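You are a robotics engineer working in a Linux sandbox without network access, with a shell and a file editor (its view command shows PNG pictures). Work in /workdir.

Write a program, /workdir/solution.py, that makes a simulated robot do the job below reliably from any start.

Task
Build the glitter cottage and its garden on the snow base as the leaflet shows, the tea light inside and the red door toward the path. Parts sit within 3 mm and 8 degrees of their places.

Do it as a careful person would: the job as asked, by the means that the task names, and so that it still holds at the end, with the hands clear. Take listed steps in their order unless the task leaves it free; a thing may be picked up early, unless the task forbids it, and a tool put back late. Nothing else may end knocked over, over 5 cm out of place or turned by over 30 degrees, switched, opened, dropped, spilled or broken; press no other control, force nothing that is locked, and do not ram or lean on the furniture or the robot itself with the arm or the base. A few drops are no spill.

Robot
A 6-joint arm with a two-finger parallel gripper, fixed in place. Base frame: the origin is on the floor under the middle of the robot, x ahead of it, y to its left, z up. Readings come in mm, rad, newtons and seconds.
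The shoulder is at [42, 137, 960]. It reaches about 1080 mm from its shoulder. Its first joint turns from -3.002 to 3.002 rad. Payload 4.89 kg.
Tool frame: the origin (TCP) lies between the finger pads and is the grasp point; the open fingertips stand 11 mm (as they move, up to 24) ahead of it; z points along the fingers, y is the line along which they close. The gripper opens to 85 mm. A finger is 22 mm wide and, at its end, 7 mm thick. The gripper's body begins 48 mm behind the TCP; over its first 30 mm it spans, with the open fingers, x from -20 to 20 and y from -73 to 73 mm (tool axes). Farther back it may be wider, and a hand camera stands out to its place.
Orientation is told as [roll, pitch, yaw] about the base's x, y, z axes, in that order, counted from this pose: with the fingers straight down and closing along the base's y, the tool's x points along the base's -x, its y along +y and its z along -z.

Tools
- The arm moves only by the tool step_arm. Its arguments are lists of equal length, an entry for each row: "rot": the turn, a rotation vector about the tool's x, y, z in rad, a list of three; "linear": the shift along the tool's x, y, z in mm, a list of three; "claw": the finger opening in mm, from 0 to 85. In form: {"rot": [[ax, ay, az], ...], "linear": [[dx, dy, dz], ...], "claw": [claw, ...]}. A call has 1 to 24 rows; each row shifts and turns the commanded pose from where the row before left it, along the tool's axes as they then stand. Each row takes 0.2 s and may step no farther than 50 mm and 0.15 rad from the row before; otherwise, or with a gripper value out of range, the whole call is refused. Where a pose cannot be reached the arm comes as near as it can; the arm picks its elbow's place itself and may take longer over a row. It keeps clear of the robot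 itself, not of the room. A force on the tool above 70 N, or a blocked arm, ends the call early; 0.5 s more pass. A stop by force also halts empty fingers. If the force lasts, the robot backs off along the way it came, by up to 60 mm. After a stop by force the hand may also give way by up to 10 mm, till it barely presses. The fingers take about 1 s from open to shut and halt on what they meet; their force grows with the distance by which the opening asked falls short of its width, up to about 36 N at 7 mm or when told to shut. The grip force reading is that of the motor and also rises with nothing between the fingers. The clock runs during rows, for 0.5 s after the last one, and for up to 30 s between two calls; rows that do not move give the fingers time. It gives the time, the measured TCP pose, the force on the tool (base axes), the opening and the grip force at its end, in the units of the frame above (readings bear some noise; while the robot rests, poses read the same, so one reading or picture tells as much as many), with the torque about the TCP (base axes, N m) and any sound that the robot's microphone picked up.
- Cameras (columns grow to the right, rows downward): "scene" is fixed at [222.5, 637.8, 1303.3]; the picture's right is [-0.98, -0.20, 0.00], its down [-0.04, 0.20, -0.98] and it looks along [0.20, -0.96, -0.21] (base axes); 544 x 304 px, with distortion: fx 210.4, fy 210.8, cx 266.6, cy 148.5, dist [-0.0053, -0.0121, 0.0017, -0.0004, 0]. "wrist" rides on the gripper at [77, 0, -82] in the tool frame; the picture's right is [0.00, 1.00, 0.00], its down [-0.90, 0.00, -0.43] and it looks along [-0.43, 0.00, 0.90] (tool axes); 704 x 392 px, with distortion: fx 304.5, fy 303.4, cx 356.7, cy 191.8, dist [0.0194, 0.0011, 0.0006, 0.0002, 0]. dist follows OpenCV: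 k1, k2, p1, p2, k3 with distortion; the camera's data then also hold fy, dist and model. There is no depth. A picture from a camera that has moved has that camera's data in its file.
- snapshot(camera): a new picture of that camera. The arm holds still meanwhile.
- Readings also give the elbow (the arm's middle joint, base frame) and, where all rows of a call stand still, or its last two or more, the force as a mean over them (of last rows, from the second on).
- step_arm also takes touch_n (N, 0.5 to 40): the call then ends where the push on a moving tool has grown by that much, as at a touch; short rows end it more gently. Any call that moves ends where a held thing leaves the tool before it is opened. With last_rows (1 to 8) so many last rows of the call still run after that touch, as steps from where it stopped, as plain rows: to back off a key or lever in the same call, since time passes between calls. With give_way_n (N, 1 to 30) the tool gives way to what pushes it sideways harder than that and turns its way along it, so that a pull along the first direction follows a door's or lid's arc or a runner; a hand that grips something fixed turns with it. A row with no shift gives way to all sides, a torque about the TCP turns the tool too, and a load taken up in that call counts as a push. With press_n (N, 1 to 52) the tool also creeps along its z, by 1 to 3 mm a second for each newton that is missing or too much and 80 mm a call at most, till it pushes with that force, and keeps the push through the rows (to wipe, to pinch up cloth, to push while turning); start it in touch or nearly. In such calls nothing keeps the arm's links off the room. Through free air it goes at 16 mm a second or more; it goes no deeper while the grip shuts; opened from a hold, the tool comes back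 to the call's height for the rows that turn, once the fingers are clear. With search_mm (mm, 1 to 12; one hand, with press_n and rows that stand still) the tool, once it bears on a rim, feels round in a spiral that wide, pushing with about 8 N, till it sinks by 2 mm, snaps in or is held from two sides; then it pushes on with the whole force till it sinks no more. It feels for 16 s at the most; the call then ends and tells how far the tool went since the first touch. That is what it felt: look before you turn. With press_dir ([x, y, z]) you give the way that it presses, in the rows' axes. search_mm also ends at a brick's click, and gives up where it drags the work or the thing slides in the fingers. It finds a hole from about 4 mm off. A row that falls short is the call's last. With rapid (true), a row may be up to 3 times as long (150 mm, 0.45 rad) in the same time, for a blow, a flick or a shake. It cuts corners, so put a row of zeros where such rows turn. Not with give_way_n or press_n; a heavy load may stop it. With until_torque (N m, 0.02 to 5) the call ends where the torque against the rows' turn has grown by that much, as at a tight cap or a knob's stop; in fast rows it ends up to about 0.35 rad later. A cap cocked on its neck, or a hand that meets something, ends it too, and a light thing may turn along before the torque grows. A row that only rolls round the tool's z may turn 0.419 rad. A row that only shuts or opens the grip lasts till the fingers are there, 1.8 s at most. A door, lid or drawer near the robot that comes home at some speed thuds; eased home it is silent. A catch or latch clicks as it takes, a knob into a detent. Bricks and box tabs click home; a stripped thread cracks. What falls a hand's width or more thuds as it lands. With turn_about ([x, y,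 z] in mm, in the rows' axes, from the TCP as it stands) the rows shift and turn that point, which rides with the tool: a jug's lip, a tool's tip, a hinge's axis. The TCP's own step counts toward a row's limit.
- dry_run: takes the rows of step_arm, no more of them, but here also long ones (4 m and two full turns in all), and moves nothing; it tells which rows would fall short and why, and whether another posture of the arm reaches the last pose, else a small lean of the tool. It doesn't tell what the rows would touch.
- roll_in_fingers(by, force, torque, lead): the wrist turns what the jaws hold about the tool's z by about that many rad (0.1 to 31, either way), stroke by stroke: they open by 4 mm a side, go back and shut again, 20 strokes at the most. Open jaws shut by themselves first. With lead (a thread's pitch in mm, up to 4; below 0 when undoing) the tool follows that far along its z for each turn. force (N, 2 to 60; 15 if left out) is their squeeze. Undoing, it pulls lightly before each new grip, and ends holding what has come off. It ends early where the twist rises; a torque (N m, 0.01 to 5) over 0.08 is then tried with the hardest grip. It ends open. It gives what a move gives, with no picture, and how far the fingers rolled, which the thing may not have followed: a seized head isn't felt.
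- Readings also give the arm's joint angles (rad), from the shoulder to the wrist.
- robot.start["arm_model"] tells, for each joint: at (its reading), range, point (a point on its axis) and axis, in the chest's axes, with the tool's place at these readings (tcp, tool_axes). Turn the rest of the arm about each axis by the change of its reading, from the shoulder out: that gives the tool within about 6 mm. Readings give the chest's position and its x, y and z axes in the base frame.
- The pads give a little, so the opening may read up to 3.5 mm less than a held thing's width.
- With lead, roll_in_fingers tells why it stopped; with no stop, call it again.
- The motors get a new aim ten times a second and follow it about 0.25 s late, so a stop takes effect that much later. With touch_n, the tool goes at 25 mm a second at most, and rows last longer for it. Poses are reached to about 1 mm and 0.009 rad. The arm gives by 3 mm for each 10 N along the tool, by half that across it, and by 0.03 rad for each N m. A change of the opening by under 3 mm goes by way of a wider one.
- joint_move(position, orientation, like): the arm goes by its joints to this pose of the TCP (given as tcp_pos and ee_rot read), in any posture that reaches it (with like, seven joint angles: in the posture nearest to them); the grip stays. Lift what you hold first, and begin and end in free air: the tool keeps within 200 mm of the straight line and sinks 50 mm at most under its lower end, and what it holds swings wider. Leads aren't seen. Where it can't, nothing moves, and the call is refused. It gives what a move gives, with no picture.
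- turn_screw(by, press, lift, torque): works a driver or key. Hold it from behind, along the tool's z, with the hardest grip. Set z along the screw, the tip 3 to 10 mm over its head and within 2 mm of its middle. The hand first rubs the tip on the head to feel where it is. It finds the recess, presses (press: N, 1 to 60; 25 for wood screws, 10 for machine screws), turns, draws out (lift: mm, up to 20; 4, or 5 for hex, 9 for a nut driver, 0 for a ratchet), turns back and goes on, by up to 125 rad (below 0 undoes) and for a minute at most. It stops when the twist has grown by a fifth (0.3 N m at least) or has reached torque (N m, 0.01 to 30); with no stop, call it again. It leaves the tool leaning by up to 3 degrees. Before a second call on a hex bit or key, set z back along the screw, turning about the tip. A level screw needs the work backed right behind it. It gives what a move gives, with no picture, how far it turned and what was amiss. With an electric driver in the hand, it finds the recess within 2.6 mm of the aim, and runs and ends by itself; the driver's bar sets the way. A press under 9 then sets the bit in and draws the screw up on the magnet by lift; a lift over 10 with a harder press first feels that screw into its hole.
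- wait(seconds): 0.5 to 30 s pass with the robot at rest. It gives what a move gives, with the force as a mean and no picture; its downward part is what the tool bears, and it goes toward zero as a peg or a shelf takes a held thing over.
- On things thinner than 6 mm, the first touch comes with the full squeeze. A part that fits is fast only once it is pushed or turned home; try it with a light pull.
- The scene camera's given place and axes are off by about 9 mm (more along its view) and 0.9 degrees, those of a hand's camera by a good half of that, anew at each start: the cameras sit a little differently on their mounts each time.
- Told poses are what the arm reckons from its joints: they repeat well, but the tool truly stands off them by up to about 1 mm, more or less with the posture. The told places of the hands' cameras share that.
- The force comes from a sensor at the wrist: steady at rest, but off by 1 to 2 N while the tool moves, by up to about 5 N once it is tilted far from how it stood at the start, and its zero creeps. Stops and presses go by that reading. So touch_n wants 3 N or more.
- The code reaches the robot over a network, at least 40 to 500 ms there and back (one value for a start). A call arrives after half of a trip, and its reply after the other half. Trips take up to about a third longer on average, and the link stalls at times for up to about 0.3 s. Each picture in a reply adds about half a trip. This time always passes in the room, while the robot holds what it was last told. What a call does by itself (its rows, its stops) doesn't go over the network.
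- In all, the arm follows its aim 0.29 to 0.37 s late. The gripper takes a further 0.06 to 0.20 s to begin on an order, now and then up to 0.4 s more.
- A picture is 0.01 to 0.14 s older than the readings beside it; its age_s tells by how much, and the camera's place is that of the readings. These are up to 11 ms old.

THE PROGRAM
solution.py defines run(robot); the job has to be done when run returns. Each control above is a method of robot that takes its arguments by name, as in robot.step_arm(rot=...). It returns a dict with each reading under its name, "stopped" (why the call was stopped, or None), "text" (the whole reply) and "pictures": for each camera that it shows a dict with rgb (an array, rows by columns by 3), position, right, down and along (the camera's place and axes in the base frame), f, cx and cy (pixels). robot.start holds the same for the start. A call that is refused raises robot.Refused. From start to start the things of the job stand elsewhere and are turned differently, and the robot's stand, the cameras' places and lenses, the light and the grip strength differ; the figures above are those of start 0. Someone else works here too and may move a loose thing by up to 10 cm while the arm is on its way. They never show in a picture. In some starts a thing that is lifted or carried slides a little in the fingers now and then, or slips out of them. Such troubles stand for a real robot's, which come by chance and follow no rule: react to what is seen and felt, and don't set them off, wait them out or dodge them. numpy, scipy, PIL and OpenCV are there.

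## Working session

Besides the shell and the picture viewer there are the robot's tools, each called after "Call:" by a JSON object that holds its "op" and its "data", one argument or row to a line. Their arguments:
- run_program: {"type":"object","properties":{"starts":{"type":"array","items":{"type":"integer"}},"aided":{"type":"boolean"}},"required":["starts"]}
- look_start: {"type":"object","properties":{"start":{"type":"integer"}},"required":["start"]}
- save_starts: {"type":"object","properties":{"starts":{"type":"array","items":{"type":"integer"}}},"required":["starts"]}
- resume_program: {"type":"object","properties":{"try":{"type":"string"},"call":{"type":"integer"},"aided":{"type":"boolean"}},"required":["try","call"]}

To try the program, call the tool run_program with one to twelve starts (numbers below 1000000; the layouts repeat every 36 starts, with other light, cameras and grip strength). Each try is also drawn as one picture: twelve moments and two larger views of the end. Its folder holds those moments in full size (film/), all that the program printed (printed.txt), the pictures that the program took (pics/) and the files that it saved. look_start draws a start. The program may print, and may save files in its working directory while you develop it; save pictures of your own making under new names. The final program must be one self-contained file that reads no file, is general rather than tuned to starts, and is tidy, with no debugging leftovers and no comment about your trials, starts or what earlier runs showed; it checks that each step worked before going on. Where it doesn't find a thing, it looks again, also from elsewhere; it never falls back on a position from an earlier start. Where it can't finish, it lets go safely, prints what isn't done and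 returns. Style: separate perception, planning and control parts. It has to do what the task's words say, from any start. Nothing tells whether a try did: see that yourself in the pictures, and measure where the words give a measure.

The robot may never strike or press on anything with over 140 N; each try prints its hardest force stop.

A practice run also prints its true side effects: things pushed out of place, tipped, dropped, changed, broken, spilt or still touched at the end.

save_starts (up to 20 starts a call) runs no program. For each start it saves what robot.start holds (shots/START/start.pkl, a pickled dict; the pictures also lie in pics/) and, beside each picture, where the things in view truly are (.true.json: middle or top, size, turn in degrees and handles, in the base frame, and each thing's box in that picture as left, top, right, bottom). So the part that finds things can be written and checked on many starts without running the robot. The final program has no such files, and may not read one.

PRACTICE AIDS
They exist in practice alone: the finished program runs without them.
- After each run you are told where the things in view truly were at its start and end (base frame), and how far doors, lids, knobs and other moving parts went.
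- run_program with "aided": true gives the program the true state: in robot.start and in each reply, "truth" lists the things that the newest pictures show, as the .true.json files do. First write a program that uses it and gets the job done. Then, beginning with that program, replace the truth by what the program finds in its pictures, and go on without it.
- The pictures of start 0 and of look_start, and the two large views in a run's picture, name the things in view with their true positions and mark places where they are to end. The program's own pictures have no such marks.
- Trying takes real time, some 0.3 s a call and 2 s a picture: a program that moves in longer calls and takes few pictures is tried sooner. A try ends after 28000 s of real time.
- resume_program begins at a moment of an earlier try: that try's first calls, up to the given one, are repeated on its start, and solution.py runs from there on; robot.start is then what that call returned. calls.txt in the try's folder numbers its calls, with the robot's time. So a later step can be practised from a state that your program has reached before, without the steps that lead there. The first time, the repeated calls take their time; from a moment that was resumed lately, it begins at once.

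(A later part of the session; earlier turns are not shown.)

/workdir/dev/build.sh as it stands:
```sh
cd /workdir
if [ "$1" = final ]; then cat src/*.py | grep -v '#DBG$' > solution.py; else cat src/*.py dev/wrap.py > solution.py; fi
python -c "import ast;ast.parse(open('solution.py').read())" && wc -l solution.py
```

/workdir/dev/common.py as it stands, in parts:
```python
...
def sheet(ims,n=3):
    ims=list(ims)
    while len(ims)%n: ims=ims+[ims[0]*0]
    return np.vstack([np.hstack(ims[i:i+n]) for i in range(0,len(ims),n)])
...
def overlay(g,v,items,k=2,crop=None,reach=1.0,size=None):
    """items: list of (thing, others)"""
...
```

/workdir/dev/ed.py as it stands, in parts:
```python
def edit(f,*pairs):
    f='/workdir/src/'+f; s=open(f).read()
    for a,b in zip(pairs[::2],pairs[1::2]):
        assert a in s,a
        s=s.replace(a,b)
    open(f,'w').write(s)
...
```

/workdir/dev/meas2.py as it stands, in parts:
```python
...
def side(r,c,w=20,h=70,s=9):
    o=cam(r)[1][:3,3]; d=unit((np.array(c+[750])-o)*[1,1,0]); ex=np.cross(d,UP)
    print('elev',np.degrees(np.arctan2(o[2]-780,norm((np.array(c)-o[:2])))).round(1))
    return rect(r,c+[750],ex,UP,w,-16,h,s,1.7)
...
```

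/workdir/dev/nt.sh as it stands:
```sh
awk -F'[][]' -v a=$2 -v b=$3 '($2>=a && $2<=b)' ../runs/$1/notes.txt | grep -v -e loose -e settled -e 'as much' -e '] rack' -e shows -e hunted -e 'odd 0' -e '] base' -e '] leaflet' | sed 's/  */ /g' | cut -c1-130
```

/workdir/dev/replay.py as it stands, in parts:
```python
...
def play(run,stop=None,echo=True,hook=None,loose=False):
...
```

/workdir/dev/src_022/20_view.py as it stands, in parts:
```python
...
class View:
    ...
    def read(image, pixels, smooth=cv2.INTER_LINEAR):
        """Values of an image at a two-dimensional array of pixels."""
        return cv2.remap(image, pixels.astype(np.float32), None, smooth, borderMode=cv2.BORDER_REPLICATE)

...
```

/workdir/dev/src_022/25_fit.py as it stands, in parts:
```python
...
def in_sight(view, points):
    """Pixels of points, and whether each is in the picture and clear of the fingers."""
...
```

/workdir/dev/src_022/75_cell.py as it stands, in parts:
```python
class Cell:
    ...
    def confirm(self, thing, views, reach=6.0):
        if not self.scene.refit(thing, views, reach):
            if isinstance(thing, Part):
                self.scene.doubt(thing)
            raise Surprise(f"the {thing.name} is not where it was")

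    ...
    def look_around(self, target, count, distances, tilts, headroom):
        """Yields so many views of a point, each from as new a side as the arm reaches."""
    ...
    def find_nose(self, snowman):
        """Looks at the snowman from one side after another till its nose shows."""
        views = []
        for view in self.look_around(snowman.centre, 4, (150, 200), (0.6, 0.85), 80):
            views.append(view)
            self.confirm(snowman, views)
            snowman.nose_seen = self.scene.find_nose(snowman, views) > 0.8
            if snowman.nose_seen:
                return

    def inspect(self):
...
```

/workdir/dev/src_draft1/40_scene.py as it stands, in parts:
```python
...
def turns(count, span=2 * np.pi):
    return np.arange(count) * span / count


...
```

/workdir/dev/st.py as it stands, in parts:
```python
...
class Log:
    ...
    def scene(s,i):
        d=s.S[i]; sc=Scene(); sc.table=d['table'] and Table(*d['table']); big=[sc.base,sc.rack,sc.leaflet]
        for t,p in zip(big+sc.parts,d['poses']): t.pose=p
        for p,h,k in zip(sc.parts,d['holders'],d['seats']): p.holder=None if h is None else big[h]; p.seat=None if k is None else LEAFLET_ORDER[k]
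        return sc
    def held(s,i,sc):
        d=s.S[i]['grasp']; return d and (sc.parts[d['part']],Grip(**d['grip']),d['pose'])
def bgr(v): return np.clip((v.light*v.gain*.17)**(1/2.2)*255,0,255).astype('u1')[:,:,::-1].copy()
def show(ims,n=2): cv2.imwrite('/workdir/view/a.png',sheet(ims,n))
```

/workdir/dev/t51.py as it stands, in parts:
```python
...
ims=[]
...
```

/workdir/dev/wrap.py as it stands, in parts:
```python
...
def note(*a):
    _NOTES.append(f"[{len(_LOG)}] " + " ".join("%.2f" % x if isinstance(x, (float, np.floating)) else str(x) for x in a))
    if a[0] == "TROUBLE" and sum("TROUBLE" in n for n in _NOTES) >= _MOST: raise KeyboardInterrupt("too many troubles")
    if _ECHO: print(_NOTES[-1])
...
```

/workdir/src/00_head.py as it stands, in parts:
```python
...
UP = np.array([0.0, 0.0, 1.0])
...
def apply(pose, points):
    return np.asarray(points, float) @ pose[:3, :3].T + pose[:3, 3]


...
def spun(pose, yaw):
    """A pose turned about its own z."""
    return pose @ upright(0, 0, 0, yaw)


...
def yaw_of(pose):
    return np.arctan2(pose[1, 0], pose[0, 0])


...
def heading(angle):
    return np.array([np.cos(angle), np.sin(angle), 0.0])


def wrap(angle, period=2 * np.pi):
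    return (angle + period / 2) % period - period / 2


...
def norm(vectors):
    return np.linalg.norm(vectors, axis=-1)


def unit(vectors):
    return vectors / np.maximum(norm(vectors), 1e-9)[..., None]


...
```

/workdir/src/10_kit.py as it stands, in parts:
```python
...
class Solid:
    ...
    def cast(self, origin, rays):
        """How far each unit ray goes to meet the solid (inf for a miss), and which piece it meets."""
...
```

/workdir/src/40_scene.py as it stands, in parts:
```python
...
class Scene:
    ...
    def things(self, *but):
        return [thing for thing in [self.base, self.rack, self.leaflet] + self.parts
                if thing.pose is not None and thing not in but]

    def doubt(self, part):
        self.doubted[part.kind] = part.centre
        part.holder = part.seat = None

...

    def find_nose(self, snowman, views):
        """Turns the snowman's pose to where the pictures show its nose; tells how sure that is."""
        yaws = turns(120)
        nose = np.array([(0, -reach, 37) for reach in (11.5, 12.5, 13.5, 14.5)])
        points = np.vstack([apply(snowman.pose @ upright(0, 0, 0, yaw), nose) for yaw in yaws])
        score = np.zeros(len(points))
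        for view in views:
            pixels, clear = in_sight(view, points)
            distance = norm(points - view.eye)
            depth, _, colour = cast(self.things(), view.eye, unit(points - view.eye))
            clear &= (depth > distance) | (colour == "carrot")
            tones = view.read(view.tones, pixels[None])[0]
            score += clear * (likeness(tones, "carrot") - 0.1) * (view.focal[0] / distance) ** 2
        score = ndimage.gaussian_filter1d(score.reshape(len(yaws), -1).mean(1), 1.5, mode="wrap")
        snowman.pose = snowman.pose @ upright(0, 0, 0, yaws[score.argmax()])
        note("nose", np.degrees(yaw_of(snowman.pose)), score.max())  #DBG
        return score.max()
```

```bash
cd /workdir/dev; export OMP_NUM_THREADS=1; cat ed.py; cat > e.py <<'E'
from ed import *
s=open('../src/40_scene.py').read(); i=s.index('    def find_nose(')
open('../src/40_scene.py','w').write(s[:i]+'''    def face_signs(self, snowman, view):
        """For each of 120 turns of the snowman: how well a view shows its orange nose and its two dark eyes there."""
        def ring(radius, height):
            points = apply(snowman.pose, [radius * heading(yaw - np.pi / 2) + UP * height for yaw in turns(120)])
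            pixels, clear = in_sight(view, points)
            depth, _, colour = cast(self.things(), view.eye, unit(points - view.eye))
            clear &= (depth > norm(points - view.eye)) | (colour == "carrot")
            return view.read(view.tones, pixels[None])[0].T, clear & ~np.isin(colour, ("wood", "amber", "straw", "socket", "pane"))

        nose = np.mean([clear * (np.clip(np.minimum(yellow, 0.3 - green), 0.05, 0.5) - 0.17)
                        for (green, yellow, _), clear in (ring(radius, 37) for radius in (11.5, 12.5, 13.5))], axis=0)
        (_, _, light), clear = ring(10.1, 40.2)
        darker = np.minimum(np.roll(light, 4), np.roll(light, -4)) - light
        spots = (np.clip(darker, 0, 0.5) - 0.12) * ndimage.minimum_filter1d(clear, 13, mode="wrap")
        return ndimage.gaussian_filter1d(nose + (np.roll(spots, 6) + np.roll(spots, -6)) / 2, 1, mode="wrap")

    def find_nose(self, snowman, views):
        """Turns the snowman's pose to where the views show its face, else to its hidden side. Tells how sure that is."""
        yaws, score = turns(120), sum(self.face_signs(snowman, view) for view in views)
        best = np.argmax(score + 0.05 * ndimage.gaussian_filter1d(score, 10, mode="wrap"))
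        snowman.pose = spun(snowman.pose, yaws[best])
        note("nose", np.degrees(yaw_of(snowman.pose)), score[best], score[abs(wrap(yaws - yaws[best])) > 0.3].max())  #DBG
        return score[best] - max(0, score[abs(wrap(yaws - yaws[best])) > 0.3].max())
''')
edit('75_cell.py','''        """Looks at the snowman from one side after another till its nose shows."""
        views = []
        for view in self.look_around(snowman.centre, 4, (150, 200), (0.6, 0.85), 80):
            views.append(view)
            self.confirm(snowman, views)
            snowman.nose_seen = self.scene.find_nose(snowman, views) > 0.8
            if snowman.nose_seen:
                return
''','''        """Looks at the snowman from its sides, and then from above, till its face shows beyond doubt."""
        views = []
        for tilts in ((0.6, 0.85), (0.15, 0.3)):
            for view in self.look_around(snowman.centre, 2, (150, 200), tilts, 80):
                views.append(view)
                self.confirm(snowman, views)
                sureness = self.scene.find_nose(snowman, views)
                snowman.nose_seen = sureness > 0.1
                if sureness > 0.25:
                    return
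''')
E
python3 e.py; sh nt.sh 026_start108 113 150; sh nt.sh 026_start111 218 248
```

```text
def edit(f,*pairs):
    f='/workdir/src/'+f; s=open(f).read()
    for a,b in zip(pairs[::2],pairs[1::2]):
        assert a in s,a
        s=s.replace(a,b)
    open(f,'w').write(s)
def between(f,a,b,new):
    f='/workdir/src/'+f; s=open(f).read(); i=s.index(a); j=s.index(b,i) if b else len(s)
    open(f,'w').write(s[:i]+new+s[j:])
[113] held [ 0.56 0.38 -0.03 -2.21 -6.28 4.92] 0.98
[115] rim [0. 0.5 0. ] 0.00
[115] held [ 0.62 0.43 -0.06 -3.11 -7.07 3.04] 0.99
[115] refit rack (0.14 0.36 0.01 | 0 0 0) 0.83 481.84
[117] refit snow base (0.28 0.16 0.09 | 0 -1 -0) 0.99 329.58
[117] rim [0. 0. 0.] 0.00
[117] held [ 0.62 0.43 -0.16 -2.47 -6.62 3.66] 0.98
[119] refit snow base (-0.19 -0.40 -0.24 | -1 1 -0) 0.96 343.49
[119] rim [0. 0. 0.] 0.00
[119] held [ 0.44 0.42 -0.14 -1.06 -3.84 4.28] 0.96
[121] refit snow base (0.10 0.07 0.12 | -0 -1 0) 1.00 307.53
[121] rim [0. 2. 0.02] 0.62
[121] held [ 0.77 0.41 -0.19 0.16 8.62 4.31] 0.94
[123] entry [0. 0.] 9.70 [-0.37 0.81 3.88] 0
[123] JAM
[125] refit snow base (0.21 -0.02 0.02 | -0 -1 1) 1.00 306.42
[125] rim [0. 0. 0.] 0.00
[125] held [ 0.67 0.36 -0.12 0.39 5.9 5.86] 0.92
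[127] refit snow base (-0.06 0.05 -0.01 | 0 -0 -0) 1.00 305.23
[127] rim [0. 0. 0.] 0.00
[127] held [ 0.71 0.4 -0.12 -0.69 3.01 4.69] 0.96
[129] entry [0.3 0. ] 8.40 [ 0.62 -0.76 3.17] 1.00
[129] JAM
[131] refit snow base (-0.48 -0.11 0.12 | 1 -0 -4) 1.00 312.89
[131] rim [0. 2. 0.02] 0.70
[131] held [ 0.46 0.41 -0.16 -1.51 5.4 4.32] 0.93
[136] refit snow base (0.03 -0.03 -0.02 | 1 1 -0) 1.00 302.82
[136] rim [0. 0. 0.] 0.00
[136] held [ 0.36 0.4 -0.17 -1.08 4.44 4.53] 0.98
[138] entry [0.9 0. ] 8.60 [ 0.15 -1.03 1.66] 1.00
[139] down 8.30 [ 0.9 -1.02 1.03]
[139] JAM
[141] refit snow base (0.06 -0.08 -0.24 | 0 -0 0) 1.00 304.76
[141] rim [0. 0.5 0. ] 0.00
[141] held [ 0.61 0.4 -0.14 -2.32 4.73 4.75] 0.96
[144] refit snow base (-0.23 0.00 0.06 | -0 0 -0) 1.00 313.60
[144] rim [0. 0. 0.] 0.00
[144] held [ 0.62 0.44 -0.2 -0.12 14.4 4.09] 0.90
[147] entry [0.3 0.4] 8.68 [ 0.03 -0.58 1.1 ] 1.00
[148] down 0.08 [-0.39 0.35 6.07]
[218] kept 0.87 slid 0.71 1.38
[218] held [ 0.48 0.02 -0.06 -0.04 3.4 -0.79] 0.88
[221] refit snow base (-0.14 -0.07 -0.11 | -0 1 -1) 0.94 353.92
[221] kept 0.85 slid 0.84 0.10
[221] held [ 0.5 0.03 -0.08 -0.24 3.48 -0.77] 0.85
[223] refit snow base (0.23 -0.07 0.05 | -0 -1 -0) 0.94 380.20
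[223] kept 0.82 slid 0.81 0.10
[223] held [ 0.52 0.02 -0.12 -0.32 3.4 -0.87] 0.83
[226] refit snow base (0.16 -0.05 -0.21 | -0 -0 -0) 0.94 379.43
[226] kept 0.85 slid 0.84 0.11
[226] held [ 0.52 0.02 -0.12 -0.23 3.05 -0.53] 0.84
[228] entry [0. 0.] 13.37 [-0.27 0.52 3.03] 0
[228] JAM
[230] refit snow base (-0.08 0.15 0.13 | -0 -0 0) 0.98 367.65
[230] kept 0.86 slid 0.86 0.13
[230] held [ 0.52 0.03 -0.12 -0.05 2.98 -0.3 ] 0.86
[232] entry [0. 0.] 13.25 [0.44 0.5 2.23] 0
[233] down 13.15 [0.79 0.27 1.75]
[233] JAM
[235] refit snow base (0.04 -0.11 0.14 | -1 1 -1) 0.94 378.69
[235] kept 0.82 slid 0.82 0.15
[235] held [ 0.54 0.03 -0.14 -0.15 2.49 -0.55] 0.82
[237] entry [0. 0.8] 12.92 [-0.07 0.68 3.4 ] 0
[237] JAM
[239] refit snow base (-0.06 0.00 -0.18 | -1 0 0) 0.95 378.50
[239] kept 0.83 slid 0.83 0.13
[239] held [ 0.53 0.04 -0.11 0.12 2.32 -0.18] 0.83
[242] refit snow base (0.05 0.35 -0.15 | 1 -0 1) 0.98 366.87
[242] kept 0.83 slid 0.83 0.13
[242] held [ 0.53 0.03 -0.13 0.02 2.59 -0.02] 0.83
[244] entry [ 0. -0.8] 11.83 [ 0.04 -0.01 0.08] 0
[245] down 0.33 [-0.66 -0.15 4.21]
[248] refit snow base (0.01 -0.20 0.23 | -0 0 -0) 0.97 425.46
[248] refit roof (0.26 -1.09 0.05 | -1 -1 4) 0.72 186.89
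[248] seated (0.26 -1.09 0.05 | -1 -1 4)
[248] == green tree 454.50
[248] plan green tree 1.32 10.00 25 seat
```

```bash
cd /workdir; export OMP_NUM_THREADS=1; sh dev/build.sh; cd dev; timeout 300 python3 -c "
from replay import *
g=play('026_start125',378,echo=False); print([n for n in g['_NOTES'] if 'nose' in n or 'BUG' in n])"
```

```text
3143 solution.py
diverged at 373 snapshot step_arm
['[372] nose 9.00 0.16 0.00']
```

Call:
{"op": "run_program", "data": {
  "starts": [112,113,114,115,116,117,118,119]
}}

```text
start 112: the program ran to its end; ended at 1879 s after 840 calls; force stops 0; side effects: none; picture: runs/027_start112/film.png
truly, at the start (base frame, mm): snow base middle [859.0, -27.0, 757.0], turned 4.0 degrees; door gable middle [927.0, 251.0, 805.0], turned -79.0 degrees; window gable middle [975.0, 260.0, 805.0], turned -79.0 degrees; side wall middle [844.0, 236.0, 784.0], turned -79.0 degrees; picket fence middle [757.0, 220.0, 773.0], turned -79.0 degrees; side wall middle [887.0, 244.0, 784.0], turned -79.0 degrees; picket fence middle [800.0, 228.0, 773.0], turned -79.0 degrees; snowy roof middle [915.0, -252.0, 785.0], turned 77.0 degrees; battery tea light middle [1036.0, -299.0, 767.0], turned 25.0 degrees; green brush tree middle [751.0, -348.0, 783.0], turned -50.0 degrees; green brush tree middle [866.0, -377.0, 783.0], turned -21.0 degrees; cream brush tree middle [810.0, -270.0, 783.0], turned 146.0 degrees; toy snowman middle [822.0, -179.0, 777.0], turned -147.0 degrees; toy lantern post middle [741.0, -158.0, 782.0], turned -73.0 degrees; slotted drying rack middle [865.0, 240.0, 758.0], turned -79.0 degrees
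truly, at the end (base frame, mm): snow base middle [859.0, -27.0, 757.0], turned 4.0 degrees; window gable middle [855.0, 31.0, 804.0], turned -176.0 degrees; side wall middle [822.0, -2.0, 793.0], turned 95.0 degrees; picket fence middle [807.0, -99.0, 772.0], turned 4.0 degrees; picket fence middle [761.0, 220.0, 773.0], turned -80.0 degrees; snowy roof middle [857.0, 1.0, 847.0], turned 4.0 degrees; green brush tree middle [770.0, 17.0, 790.0], turned 34.0 degrees; green brush tree middle [940.0, 29.0, 790.0], turned 3.0 degrees; cream brush tree middle [786.0, -54.0, 790.0], turned -61.0 degrees; toy snowman middle [940.0, -41.0, 784.0], turned 4.0 degrees; toy lantern post middle [832.0, -69.0, 789.0], turned 31.0 degrees; cottage leaflet middle [1109.0, -10.0, 883.0], turned -90.0 degrees
Stopped: the snow base is not where it was.
Not done: the fence is not in its place.
cpu 289

start 113: the program ran to its end; ended at 855 s after 376 calls; force stops 0; side effects: none; picture: runs/027_start113/film.png
truly, at the start (base frame, mm): snow base middle [758.0, -150.0, 757.0], turned -85.0 degrees; door gable middle [763.0, 128.0, 805.0], turned -92.0 degrees; window gable middle [810.0, 126.0, 805.0], turned -92.0 degrees; side wall middle [678.0, 132.0, 784.0], turned -92.0 degrees; picket fence middle [589.0, 135.0, 773.0], turned -92.0 degrees; side wall middle [722.0, 130.0, 784.0], turned -92.0 degrees; picket fence middle [633.0, 134.0, 773.0], turned -92.0 degrees; snowy roof middle [788.0, -422.0, 785.0], turned -83.0 degrees; battery tea light middle [744.0, 12.0, 767.0], turned -44.0 degrees; green brush tree middle [611.0, -14.0, 783.0], turned 117.0 degrees; green brush tree middle [607.0, -267.0, 783.0], turned 71.0 degrees; cream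 brush tree middle [619.0, -91.0, 783.0], turned -90.0 degrees; toy snowman middle [609.0, -421.0, 777.0], turned -31.0 degrees; toy lantern post middle [579.0, -223.0, 782.0], turned -82.0 degrees; slotted drying rack middle [699.0, 131.0, 758.0], turned -92.0 degrees
truly, at the end (base frame, mm): snow base middle [758.0, -150.0, 757.0], turned -85.0 degrees; door gable middle [755.0, -150.0, 804.0], turned -85.0 degrees; side wall middle [783.0, -113.0, 793.0], turned 5.0 degrees; picket fence middle [696.0, -214.0, 772.0], turned 96.0 degrees; side wall middle [789.0, -182.0, 793.0], turned 6.0 degrees; picket fence middle [685.0, -99.0, 772.0], turned -84.0 degrees; snowy roof middle [786.0, -147.0, 847.0], turned -85.0 degrees; green brush tree middle [800.0, -61.0, 790.0], turned -28.0 degrees; green brush tree middle [817.0, -229.0, 790.0], turned 47.0 degrees; cream brush tree middle [729.0, -77.0, 790.0], turned -133.0 degrees; toy snowman middle [746.0, -232.0, 784.0], turned -85.0 degrees; toy lantern post middle [716.0, -124.0, 789.0], turned -57.0 degrees; cottage leaflet middle [959.0, -110.0, 883.0], turned -90.0 degrees; slotted drying rack middle [699.0, 131.0, 758.0], turned -92.0 degrees
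cpu 70

start 114: the program ran to its end; ended at 999 s after 458 calls; force stops 0; side effects: none; picture: runs/027_start114/film.png
truly, at the start (base frame, mm): snow base middle [962.0, 77.0, 757.0], turned -89.0 degrees; door gable middle [968.0, 295.0, 805.0], turned -81.0 degrees; window gable middle [1016.0, 303.0, 805.0], turned -81.0 degrees; side wall middle [885.0, 281.0, 784.0], turned -81.0 degrees; picket fence middle [797.0, 266.0, 773.0], turned -81.0 degrees; side wall middle [928.0, 288.0, 784.0], turned -81.0 degrees; picket fence middle [841.0, 274.0, 773.0], turned -81.0 degrees; snowy roof middle [932.0, -124.0, 785.0], turned 55.0 degrees; battery tea light middle [801.0, -83.0, 767.0], turned 49.0 degrees; green brush tree middle [831.0, -14.0, 783.0], turned 36.0 degrees; green brush tree middle [834.0, -247.0, 783.0], turned 165.0 degrees; cream brush tree middle [910.0, -267.0, 783.0], turned 7.0 degrees; toy snowman middle [806.0, 116.0, 777.0], turned -36.0 degrees; toy lantern post middle [830.0, -201.0, 782.0], turned -115.0 degrees
truly, at the end (base frame, mm): snow base middle [917.0, 79.0, 757.0], turned -96.0 degrees; door gable middle [915.0, 79.0, 804.0], turned -96.0 degrees; window gable middle [976.0, 73.0, 804.0], turned -96.0 degrees; side wall middle [950.0, 111.0, 793.0], turned -6.0 degrees; picket fence middle [856.0, 144.0, 772.0], turned -96.0 degrees; side wall middle [942.0, 41.0, 793.0], turned 174.0 degrees; picket fence middle [844.0, 29.0, 772.0], turned -96.0 degrees; snowy roof middle [944.0, 76.0, 847.0], turned 84.0 degrees; green brush tree middle [976.0, 159.0, 790.0], turned -20.0 degrees; green brush tree middle [958.0, -11.0, 790.0], turned -61.0 degrees; cream brush tree middle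 [904.0, 156.0, 790.0], turned 62.0 degrees; toy snowman middle [889.0, 1.0, 784.0], turned -97.0 degrees; toy lantern post middle [881.0, 113.0, 789.0], turned -41.0 degrees; slotted drying rack middle [905.0, 284.0, 758.0], turned -81.0 degrees; cottage leaflet middle [1159.0, 90.0, 883.0], turned -90.0 degrees
cpu 96

start 115: the program ran to its end; ended at 832 s after 393 calls; force stops 0; side effects: none; picture: runs/027_start115/film.png
truly, at the start (base frame, mm): snow base middle [791.0, 45.0, 757.0], turned -90.0 degrees; door gable middle [819.0, 329.0, 805.0], turned -85.0 degrees; window gable middle [866.0, 334.0, 805.0], turned -85.0 degrees; side wall middle [734.0, 321.0, 784.0], turned -85.0 degrees; picket fence middle [646.0, 313.0, 773.0], turned -85.0 degrees; side wall middle [778.0, 325.0, 784.0], turned -85.0 degrees; picket fence middle [690.0, 317.0, 773.0], turned -85.0 degrees; snowy roof middle [797.0, -155.0, 785.0], turned 20.0 degrees; battery tea light middle [667.0, 180.0, 767.0], turned 76.0 degrees; green brush tree middle [927.0, -176.0, 783.0], turned 28.0 degrees; green brush tree middle [652.0, -238.0, 783.0], turned 128.0 degrees; cream brush tree middle [645.0, -41.0, 783.0], turned -144.0 degrees; toy snowman middle [643.0, 119.0, 777.0], turned -137.0 degrees; toy lantern post middle [638.0, -155.0, 782.0], turned -72.0 degrees
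truly, at the end (base frame, mm): snow base middle [791.0, 45.0, 757.0], turned -90.0 degrees; door gable middle [788.0, 45.0, 804.0], turned -90.0 degrees; side wall middle [819.0, 80.0, 793.0], turned 0.0 degrees; picket fence middle [723.0, 103.0, 772.0], turned -90.0 degrees; side wall middle [819.0, 10.0, 793.0], turned 0.0 degrees; picket fence middle [723.0, -13.0, 772.0], turned -90.0 degrees; snowy roof middle [819.0, 45.0, 847.0], turned 90.0 degrees; green brush tree middle [841.0, -40.0, 790.0], turned -152.0 degrees; green brush tree middle [841.0, 130.0, 790.0], turned 113.0 degrees; cream brush tree middle [769.0, 120.0, 790.0], turned 156.0 degrees; toy snowman middle [771.0, -35.0, 784.0], turned -92.0 degrees; toy lantern post middle [751.0, 76.0, 789.0], turned -52.0 degrees; cottage leaflet middle [1009.0, 90.0, 883.0], turned -90.0 degrees; slotted drying rack middle [756.0, 323.0, 758.0], turned -85.0 degrees
cpu 69

start 116: the program ran to its end; ended at 1696 s after 820 calls; force stops 0; side effects: none; picture: runs/027_start116/film.png
truly, at the start (base frame, mm): snow base middle [892.0, 62.0, 757.0], turned -172.0 degrees; door gable middle [962.0, 285.0, 805.0], turned -98.0 degrees; window gable middle [1009.0, 278.0, 805.0], turned -98.0 degrees; side wall middle [878.0, 297.0, 784.0], turned -98.0 degrees; picket fence middle [790.0, 309.0, 773.0], turned -98.0 degrees; side wall middle [921.0, 290.0, 784.0], turned -98.0 degrees; picket fence middle [833.0, 303.0, 773.0], turned -98.0 degrees; snowy roof middle [1014.0, -272.0, 785.0], turned -13.0 degrees; battery tea light middle [883.0, -269.0, 767.0], turned 141.0 degrees; green brush tree middle [840.0, -141.0, 783.0], turned -22.0 degrees; green brush tree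 middle [870.0, -88.0, 783.0], turned 106.0 degrees; cream brush tree middle [810.0, -206.0, 783.0], turned -40.0 degrees; toy snowman middle [893.0, -150.0, 777.0], turned 124.0 degrees
truly, at the end (base frame, mm): snow base middle [871.0, 71.0, 757.0], turned -172.0 degrees; door gable middle [871.0, 74.0, 804.0], turned -172.0 degrees; picket fence middle [918.0, 146.0, 772.0], turned 9.0 degrees; side wall middle [841.0, 38.0, 793.0], turned -82.0 degrees; picket fence middle [804.0, 130.0, 772.0], turned 8.0 degrees; snowy roof middle [876.0, 43.0, 847.0], turned 8.0 degrees; green brush tree middle [794.0, 9.0, 790.0], turned -35.0 degrees; green brush tree middle [963.0, 34.0, 790.0], turned 34.0 degrees; cream brush tree middle [943.0, 103.0, 790.0], turned -167.0 degrees; toy snowman middle [789.0, 79.0, 784.0], turned -171.0 degrees; toy lantern post middle [895.0, 114.0, 789.0], turned -167.0 degrees; cottage leaflet middle [1159.0, 40.0, 883.0], turned -90.0 degrees; slotted drying rack middle [897.0, 294.0, 758.0], turned -99.0 degrees
cpu 232

start 117: the program ran to its end; ended at 853 s after 397 calls; force stops 0; side effects: none; picture: runs/027_start117/film.png
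truly, at the start (base frame, mm): snow base middle [896.0, 78.0, 757.0], turned -94.0 degrees; door gable middle [926.0, 286.0, 805.0], turned -94.0 degrees; window gable middle [974.0, 283.0, 805.0], turned -94.0 degrees; side wall middle [842.0, 292.0, 784.0], turned -94.0 degrees; picket fence middle [753.0, 298.0, 773.0], turned -94.0 degrees; side wall middle [886.0, 289.0, 784.0], turned -94.0 degrees; picket fence middle [797.0, 295.0, 773.0], turned -94.0 degrees; snowy roof middle [1012.0, -278.0, 785.0], turned -18.0 degrees; battery tea light middle [947.0, -172.0, 767.0], turned 35.0 degrees; green brush tree middle [744.0, 163.0, 783.0], turned -132.0 degrees; green brush tree middle [764.0, -95.0, 783.0], turned -159.0 degrees; cream brush tree middle [721.0, 36.0, 783.0], turned -108.0 degrees; toy snowman middle [857.0, -211.0, 777.0], turned 73.0 degrees; toy lantern post middle [763.0, -233.0, 782.0], turned -118.0 degrees
truly, at the end (base frame, mm): snow base middle [896.0, 78.0, 757.0], turned -94.0 degrees; door gable middle [894.0, 78.0, 804.0], turned -95.0 degrees; side wall middle [927.0, 111.0, 793.0], turned 176.0 degrees; picket fence middle [833.0, 141.0, 772.0], turned 86.0 degrees; side wall middle [922.0, 41.0, 793.0], turned -4.0 degrees; picket fence middle [824.0, 26.0, 772.0], turned -94.0 degrees; snowy roof middle [925.0, 76.0, 847.0], turned 85.0 degrees; green brush tree middle [953.0, 159.0, 790.0], turned 82.0 degrees; green brush tree middle [940.0, -11.0, 790.0], turned -63.0 degrees; cream brush tree middle [880.0, 155.0, 790.0], turned -172.0 degrees; toy snowman middle [870.0, -1.0, 784.0], turned -96.0 degrees; toy lantern post middle [859.0, 111.0, 789.0], turned -43.0 degrees; cottage leaflet middle [1115.0, 19.0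, 883.0], turned -90.0 degrees
cpu 67

start 118: the program ran to its end; ended at 1270 s after 571 calls; force stops 0; side effects: none; picture: runs/027_start118/film.png
truly, at the start (base frame, mm): snow base middle [473.0, -665.0, 757.0], turned -138.0 degrees; door gable middle [627.0, -539.0, 805.0], turned -130.0 degrees; window gable middle [664.0, -570.0, 805.0], turned -130.0 degrees; side wall middle [562.0, -485.0, 784.0], turned -130.0 degrees; picket fence middle [494.0, -428.0, 773.0], turned -130.0 degrees; side wall middle [596.0, -513.0, 784.0], turned -130.0 degrees; picket fence middle [528.0, -456.0, 773.0], turned -130.0 degrees; snowy roof middle [268.0, -884.0, 785.0], turned -80.0 degrees; battery tea light middle [275.0, -714.0, 767.0], turned -129.0 degrees; green brush tree middle [377.0, -803.0, 783.0], turned 140.0 degrees; green brush tree middle [410.0, -515.0, 783.0], turned 95.0 degrees; cream brush tree middle [144.0, -766.0, 783.0], turned 46.0 degrees; toy snowman middle [141.0, -837.0, 777.0], turned -117.0 degrees; toy lantern post middle [205.0, -705.0, 782.0], turned -108.0 degrees
truly, at the end (base frame, mm): snow base middle [473.0, -665.0, 757.0], turned -138.0 degrees; door gable middle [471.0, -662.0, 804.0], turned -138.0 degrees; side wall middle [466.0, -709.0, 793.0], turned -48.0 degrees; picket fence middle [470.0, -576.0, 772.0], turned -138.0 degrees; side wall middle [518.0, -662.0, 793.0], turned -48.0 degrees; picket fence middle [384.0, -653.0, 772.0], turned 42.0 degrees; snowy roof middle [491.0, -685.0, 847.0], turned -138.0 degrees; green brush tree middle [443.0, -759.0, 790.0], turned -109.0 degrees; green brush tree middle [569.0, -646.0, 790.0], turned 17.0 degrees; cream brush tree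 middle [514.0, -599.0, 790.0], turned 48.0 degrees; toy snowman middle [399.0, -704.0, 784.0], turned -140.0 degrees; toy lantern post middle [469.0, -615.0, 789.0], turned -76.0 degrees; cottage leaflet middle [614.0, -819.0, 883.0], turned -135.0 degrees; slotted drying rack middle [578.0, -498.0, 758.0], turned -130.0 degrees
cpu 151

start 119: the program ran to its end; ended at 774 s after 420 calls; force stops 0; side effects: none; picture: runs/027_start119/film.png
truly, at the start (base frame, mm): snow base middle [797.0, -4.0, 757.0], turned -86.0 degrees; door gable middle [820.0, 226.0, 805.0], turned -84.0 degrees; window gable middle [867.0, 231.0, 805.0], turned -84.0 degrees; side wall middle [735.0, 216.0, 784.0], turned -84.0 degrees; picket fence middle [647.0, 207.0, 773.0], turned -84.0 degrees; side wall middle [779.0, 221.0, 784.0], turned -84.0 degrees; picket fence middle [691.0, 212.0, 773.0], turned -84.0 degrees; snowy roof middle [787.0, -290.0, 785.0], turned 69.0 degrees; battery tea light middle [667.0, 102.0, 767.0], turned 107.0 degrees; green brush tree middle [691.0, -348.0, 783.0], turned -53.0 degrees; green brush tree middle [660.0, -58.0, 783.0], turned -144.0 degrees; cream brush tree middle [640.0, -196.0, 783.0], turned 124.0 degrees; toy snowman middle [719.0, -180.0, 777.0], turned -96.0 degrees; slotted drying rack middle [756.0, 219.0, 758.0], turned -84.0 degrees
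truly, at the end (base frame, mm): snow base middle [797.0, -4.0, 757.0], turned -86.0 degrees; door gable middle [794.0, -4.0, 804.0], turned -86.0 degrees; side wall middle [822.0, 33.0, 793.0], turned 4.0 degrees; picket fence middle [733.0, -66.0, 772.0], turned -86.0 degrees; side wall middle [827.0, -37.0, 793.0], turned 4.0 degrees; picket fence middle [725.0, 50.0, 772.0], turned 94.0 degrees; snowy roof middle [824.0, -2.0, 847.0], turned 94.0 degrees; green brush tree middle [852.0, -85.0, 790.0], turned 121.0 degrees; green brush tree middle [841.0, 85.0, 790.0], turned 140.0 degrees; cream brush tree middle [770.0, 70.0, 790.0], turned 77.0 degrees; toy snowman middle [782.0, -85.0, 784.0], turned -86.0 degrees; toy lantern post middle [755.0, 24.0, 789.0], turned -48.0 degrees; cottage leaflet middle [1009.0, -10.0, 883.0], turned -90.0 degrees; slotted drying rack middle [755.0, 219.0, 758.0], turned -84.0 degrees
cpu 68
```

```bash
cd /workdir/dev; timeout 100 python3 brief.py 027 2>&1 | cut -c1-1500
```

```text
##### 027_start112
 |0 TL cal 0.98 <stage light> p30 |67 WG <slide rack (0.00 -0.00 0.00 | -0 -0 -279)> p30 |114 DG <slide rack (1.90 0.85 -0.76 | 8 3 281)> p10 |150 SW |179 SW |225 ro p10 |247 GT p20 |270 GT <stage tree> p30 refit?@277:0.49 |332 CT p10 |355 la p10 |379 sn |431 fe SLID@447 |479 fe TROUBLE@496(snow base is not where it was) !!@506 left TROUBLE@506(fence slipped out of fingers) fallen@523(l0 r1.05) !!@533 left TROUBLE@533(fence slipped out of fingers) fallen@551(l99 r1.34) <stage fence> p90 fl4.53/-1.98 TROUBLE@563(fingers did not close on fence) <stage fence> p90 fl4.47/-1.73 !!@587 left TROUBLE@589(fingers did not close on fence) <stage fence> p110 !!@616 left TROUBLE@617(fence slipped out of fingers) fallen@635(l95 r1.37) <stage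 fence> p70 !!@653 left TROUBLE@654(fence slipped out of fingers) fallen@672(l90 r1.34) <stage fence> p45 TROUBLE@717(snow base is not where it was) TROUBLE@732(snow base is not where it was) TROUBLE@746(snow base is not where it was) SLID@757 TROUBLE@760(snow base is not where it was) TROUBLE@778(snow base is not where it was) TROUBLE@807(snow base is not where it was) TROUBLE@821(snow base is not where it was) <stage fence>
##### 027_start113
 |0 TL cal 0.99 |50 WG |77 DG |101 SW |129 SW |155 ro p20 |180 GT |205 GT p10 |228 CT p10 |252 la p10 |271 sn <stage snowman> p10 |320 fe |343 fe |367 en t818.00
##### 027_start114
 |0 TL cal 0.98 <stage tree> p30 <slide snow base (-0.81 -43.99 -0.05 | 0 -0 -122)> |81 WG <slide rack (-14.62 -3.36 0.07 | -0 -0 -436)> p40 |122 DG p20 |144 SW <slide rack (12.82 9.71 -0.40 | 4 -0 431)> |180 SW p10 |222 ro p10 |242 GT p30 |266 GT p30 refit?@272:0.47 |304 CT p30 |337 la p20 |368 sn |401 fe |429 fe |450 en t973.10
##### 027_start115
 |0 TL cal 0.98 |50 WG |91 DG |118 SW |151 SW |173 ro p10 SLID@185 |193 GT p20 |223 GT p10 |249 CT p10 |273 la p10 |304 sn |333 fe SLID@348 |360 fe |384 en t795.80
##### 027_start116
 |0 TL cal 0.98 <slide snow base (21.49 -12.77 0.01 | 0 0 0)> <stage light> p20 |87 WG <slide rack (-0.00 0.00 0.00 | -0 -0 -140)> p40 |128 DG <slide rack (0.68 -0.13 -0.40 | 2 -3 136)> p30 |163 SW |189 SW |217 ro p30 |240 GT JAM@260 JAM@273 |284 GT p10 |303 CT SLID@316 TROUBLE@316(cream tree has slid too far in fingers) <stage tree> p19 SLID@319 odd@319:745 TROUBLE@319(something on table has moved) <stage tree> p24 refit?@336:0.03 TROUBLE@336(cream tree is not where it was) fallen@353(l91 r1.32) <stage tree> p40 SLID@386 refit?@393:0.09 TROUBLE@393(cream tree is not where it was) fallen@411(l90 r1.14) <stage tree> p80 <stage tree>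 p60 SLID@463 JAM@474 JAM@478 JAM@494 JAM@503 JAM@515 JAM@529 JAM@538 JAM@548 TROUBLE@550(cream tree does not go into its place) <stage tree> p21 SLID@553 odd@553:737 TROUBLE@553(something on table has moved) <stage tree> p13 SLID@564 refit?@570:0.10 TROUBLE@570(cream tree is not where it was) fallen@587(l90 r1.28) <stage tree> p60 |638 la p10 |659 sn <stage snowman> |718 fe JAM@748 |766 fe |811 en t1666.70
##### 027_start117
 |0 TL cal 0.99 |53 WG p40 |80 DG p10 |112 SW |132 SW |161 ro p40 |181 GT |212 GT p10 |246 CT p10 |277 la p10 |307 sn p10 |332 fe |355 fe |389 en t826.60
##### 027_start118
 |0 TL cal 0.98 |51 WG |74 DG SLID@88 |102 SW !!@112 left TROUBLE@112(side wall slipped out of fingers) fallen@128(l90 r1.57) <stage wall> p110 <stage wall> p90 !!@159 left TROUBLE@159(side wall slipped out of fingers) fallen@175(l90 r1.57) <stage wall> p90 <stage wall> p30 |260 SW SLID@269 |284 ro p10 |306 GT p10 |341 GT p10 |372 CT p10 |396 la p10 |424 sn <stage snowman> p20 !!@444 left TROUBLE@444(snowman slipped out of fingers) fallen@460(l94 r1.15) <stage snowman> p50 SLID@475 |511 fe |531 fe |561 en t1231.60
##### 027_start119
 |0 TL cal 0.99 |60 WG |82 DG |124 SW |150 SW |182 ro p30 |207 GT p10 |232 GT p20 |267 CT p10 |296 la p10 |330 sn |358 fe |384 fe |408 en t732.40
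```

```bash
cd /workdir/dev; export OMP_NUM_THREADS=1; grep -e 'snow base' -e '\] base' -e TROUBLE ../runs/027_start112/notes.txt | awk -F'[][]' '$2>=425' | sed 's/  */ /g' | cut -c1-120 | head -60; cat t31.py | head -20
```

```text
[431] refit snow base (0.16 0.15 0.24 | 1 0 -0) 0.93 295.26
[447] refit snow base (0.65 -0.59 0.04 | 5 0 -1) 0.88 163.26
[449] refit snow base (0.16 -0.12 -0.12 | 1 -1 -2) 0.82 136.76
[469] refit snow base (-0.09 0.03 0.14 | 1 -1 1) 0.81 128.55
[479] refit snow base (0.02 0.06 -0.21 | -0 1 1) 0.88 206.40
[493] refit snow base (-0.06 0.12 0.34 | -1 2 3) 0.77 167.00
[495] refit snow base (-0.24 0.24 -0.07 | -0 1 -0) 0.51 113.00
[496] TROUBLE the snow base is not where it was 
[505] base [0.99, 1.0, 0.98, 0.97] [860.56 -26.65 763.38]
[506] TROUBLE the fence slipped out of the fingers 
[514] base [0.99, 1.0, 0.99, 0.98] [860.31 -26.47 763.57]
[533] TROUBLE the fence slipped out of the fingers 
[542] base [0.96, 0.99, 0.96, 0.95] [860.47 -26.61 763.21]
[563] TROUBLE the fingers did not close on the fence 
[572] base [0.99, 1.0, 0.98, 0.97] [860.2 -26.2 763.69]
[589] TROUBLE the fingers did not close on the fence 
[598] base [0.97, 1.0, 0.99, 0.98] [860.74 -26.63 763.52]
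[617] TROUBLE the fence slipped out of the fingers 
[626] base [0.98, 1.0, 0.98, 0.98] [860.14 -26.62 763.39]
[654] TROUBLE the fence slipped out of the fingers 
[663] base [0.99, 1.0, 0.98, 0.98] [860.35 -26.48 763.55]
[714] refit snow base (-0.60 0.13 0.28 | -2 1 1) 0.76 169.00
[716] refit snow base (0.01 0.26 -0.01 | -1 1 1) 0.57 118.00
[717] TROUBLE the snow base is not where it was 
[726] base [0.98, 1.0, 0.98, 0.97] [860.24 -26.48 763.49]
[729] refit snow base (-0.42 0.19 0.67 | 0 1 2) 0.75 165.00
[731] refit snow base (-0.07 -0.18 -0.56 | -0 1 1) 0.51 141.00
[732] TROUBLE the snow base is not where it was 
[741] base [0.98, 1.0, 0.98, 0.97] [860.13 -26.25 763.96]
[743] refit snow base (-0.13 -0.52 -0.11 | 1 2 0) 0.69 169.00
[745] refit snow base (-0.37 0.47 0.30 | -0 0 4) 0.55 120.00
[746] TROUBLE the snow base is not where it was 
[755] base [0.99, 1.0, 0.98, 0.98] [859.92 -26.49 763.61]
[757] refit snow base (0.07 -0.07 0.39 | -1 0 -1) 0.79 160.00
[759] refit snow base (-0.23 0.20 -0.10 | -1 2 0) 0.57 113.00
[760] TROUBLE the snow base is not where it was 
[769] base [0.98, 1.0, 0.98, 0.97] [860.61 -26.31 763.39]
[772] refit snow base (-0.59 -0.08 0.45 | 1 1 -2) 0.72 148.00
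[774] refit snow base (-0.29 0.09 0.20 | -1 2 2) 0.64 128.00
[777] refit snow base (0.01 -0.02 -0.02 | 0 -1 2) 0.54 125.00
[778] TROUBLE the snow base is not where it was 
[787] base [0.98, 1.0, 0.97, 0.98] [860.45 -26.67 763.85]
[789] refit snow base (-0.55 0.44 0.28 | -1 2 -1) 0.75 153.00
[791] refit snow base (0.07 -0.12 -0.10 | -0 0 3) 0.60 134.00
[806] refit snow base (0.05 -0.01 0.06 | 0 -0 -1) 0.60 125.00
[807] TROUBLE the snow base is not where it was 
[816] base [0.98, 1.0, 0.97, 0.97] [860.58 -26.46 763.04]
[818] refit snow base (-0.73 0.38 0.81 | -1 1 2) 0.79 166.00
[820] refit snow base (0.05 -0.35 -0.20 | -0 1 -1) 0.53 146.00
[821] TROUBLE the snow base is not where it was 
from st import *
L=Log(sys.argv[1]); ims=[]
for i in map(int,sys.argv[2:]):
    v=L.view(i); sc=L.scene(i); h=L.held(i,sc)
    items=[(t,sc.things()) for t in sc.things() if isinstance(t,Part)]
    ims.append(overlay(globals(),v,items,k=1)); cv2.putText(ims[-1],str(i),(5,20),0,.7,(0,0,255),2)
    print(i,[(t['name'],t['centre'],t.get('tilt')) for t in L.truth(i) if 'gable' in t['name']])
show(ims)
```

```bash
cd /workdir/dev; export OMP_NUM_THREADS=1; cat st.py; cat > t70.py <<'E'
from st import *
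L=Log(sys.argv[1]); ims=[]
for i in map(int,sys.argv[2:]):
    v=L.view(i); sc=L.scene(i); h=L.held(i,sc)
    ims.append(overlay(globals(),v,[(sc.base,sc.things())],k=2)[:,200:1150]); cv2.putText(ims[-1],str(i),(5,20),0,.7,(0,0,255),2)
cv2.imwrite('/workdir/view/a.png',sheet(ims,2))
E
timeout 100 python3 t70.py 027_start112 495 731
```

```text
"""rebuilds the scene, view and grasp at a logged picture"""
from common import *
from replay import Replay
load("0","1","2","3","4","5","6")
ECHO=False
def note(*a):
    if ECHO: print(*["%.2f"%x if isinstance(x,(float,np.floating)) else x for x in a])
def off(a,b):
    s=as_six(inverse(a)@b); return "(%.2f %.2f %.2f | %.0f %.0f %.0f)"%(*s[:3],*(1000*s[3:]))
class Log:
    def __init__(s,run): s.R=Replay(run); s.S=pickle.load(open(s.R.dir+'/states.pkl','rb')); s.run=run
    def truth(s,i):
        T=s.R.log[i-1][2].get('truth') or []; return T['things'] if isinstance(T,dict) else T
    def view(s,i):
        d=s.S[i]; b=type('B',(),dict(grey=d['grey'],gain=d['gain'])); return View(s.R.picture(i-1),d['hand'],d['mount'],d['opening'],b)
    def scene(s,i):
        d=s.S[i]; sc=Scene(); sc.table=d['table'] and Table(*d['table']); big=[sc.base,sc.rack,sc.leaflet]
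        for t,p in zip(big+sc.parts,d['poses']): t.pose=p
        for p,h,k in zip(sc.parts,d['holders'],d['seats']): p.holder=None if h is None else big[h]; p.seat=None if k is None else LEAFLET_ORDER[k]
        return sc
    def held(s,i,sc):
        d=s.S[i]['grasp']; return d and (sc.parts[d['part']],Grip(**d['grip']),d['pose'])
def bgr(v): return np.clip((v.light*v.gain*.17)**(1/2.2)*255,0,255).astype('u1')[:,:,::-1].copy()
def show(ims,n=2): cv2.imwrite('/workdir/view/a.png',sheet(ims,n))
```

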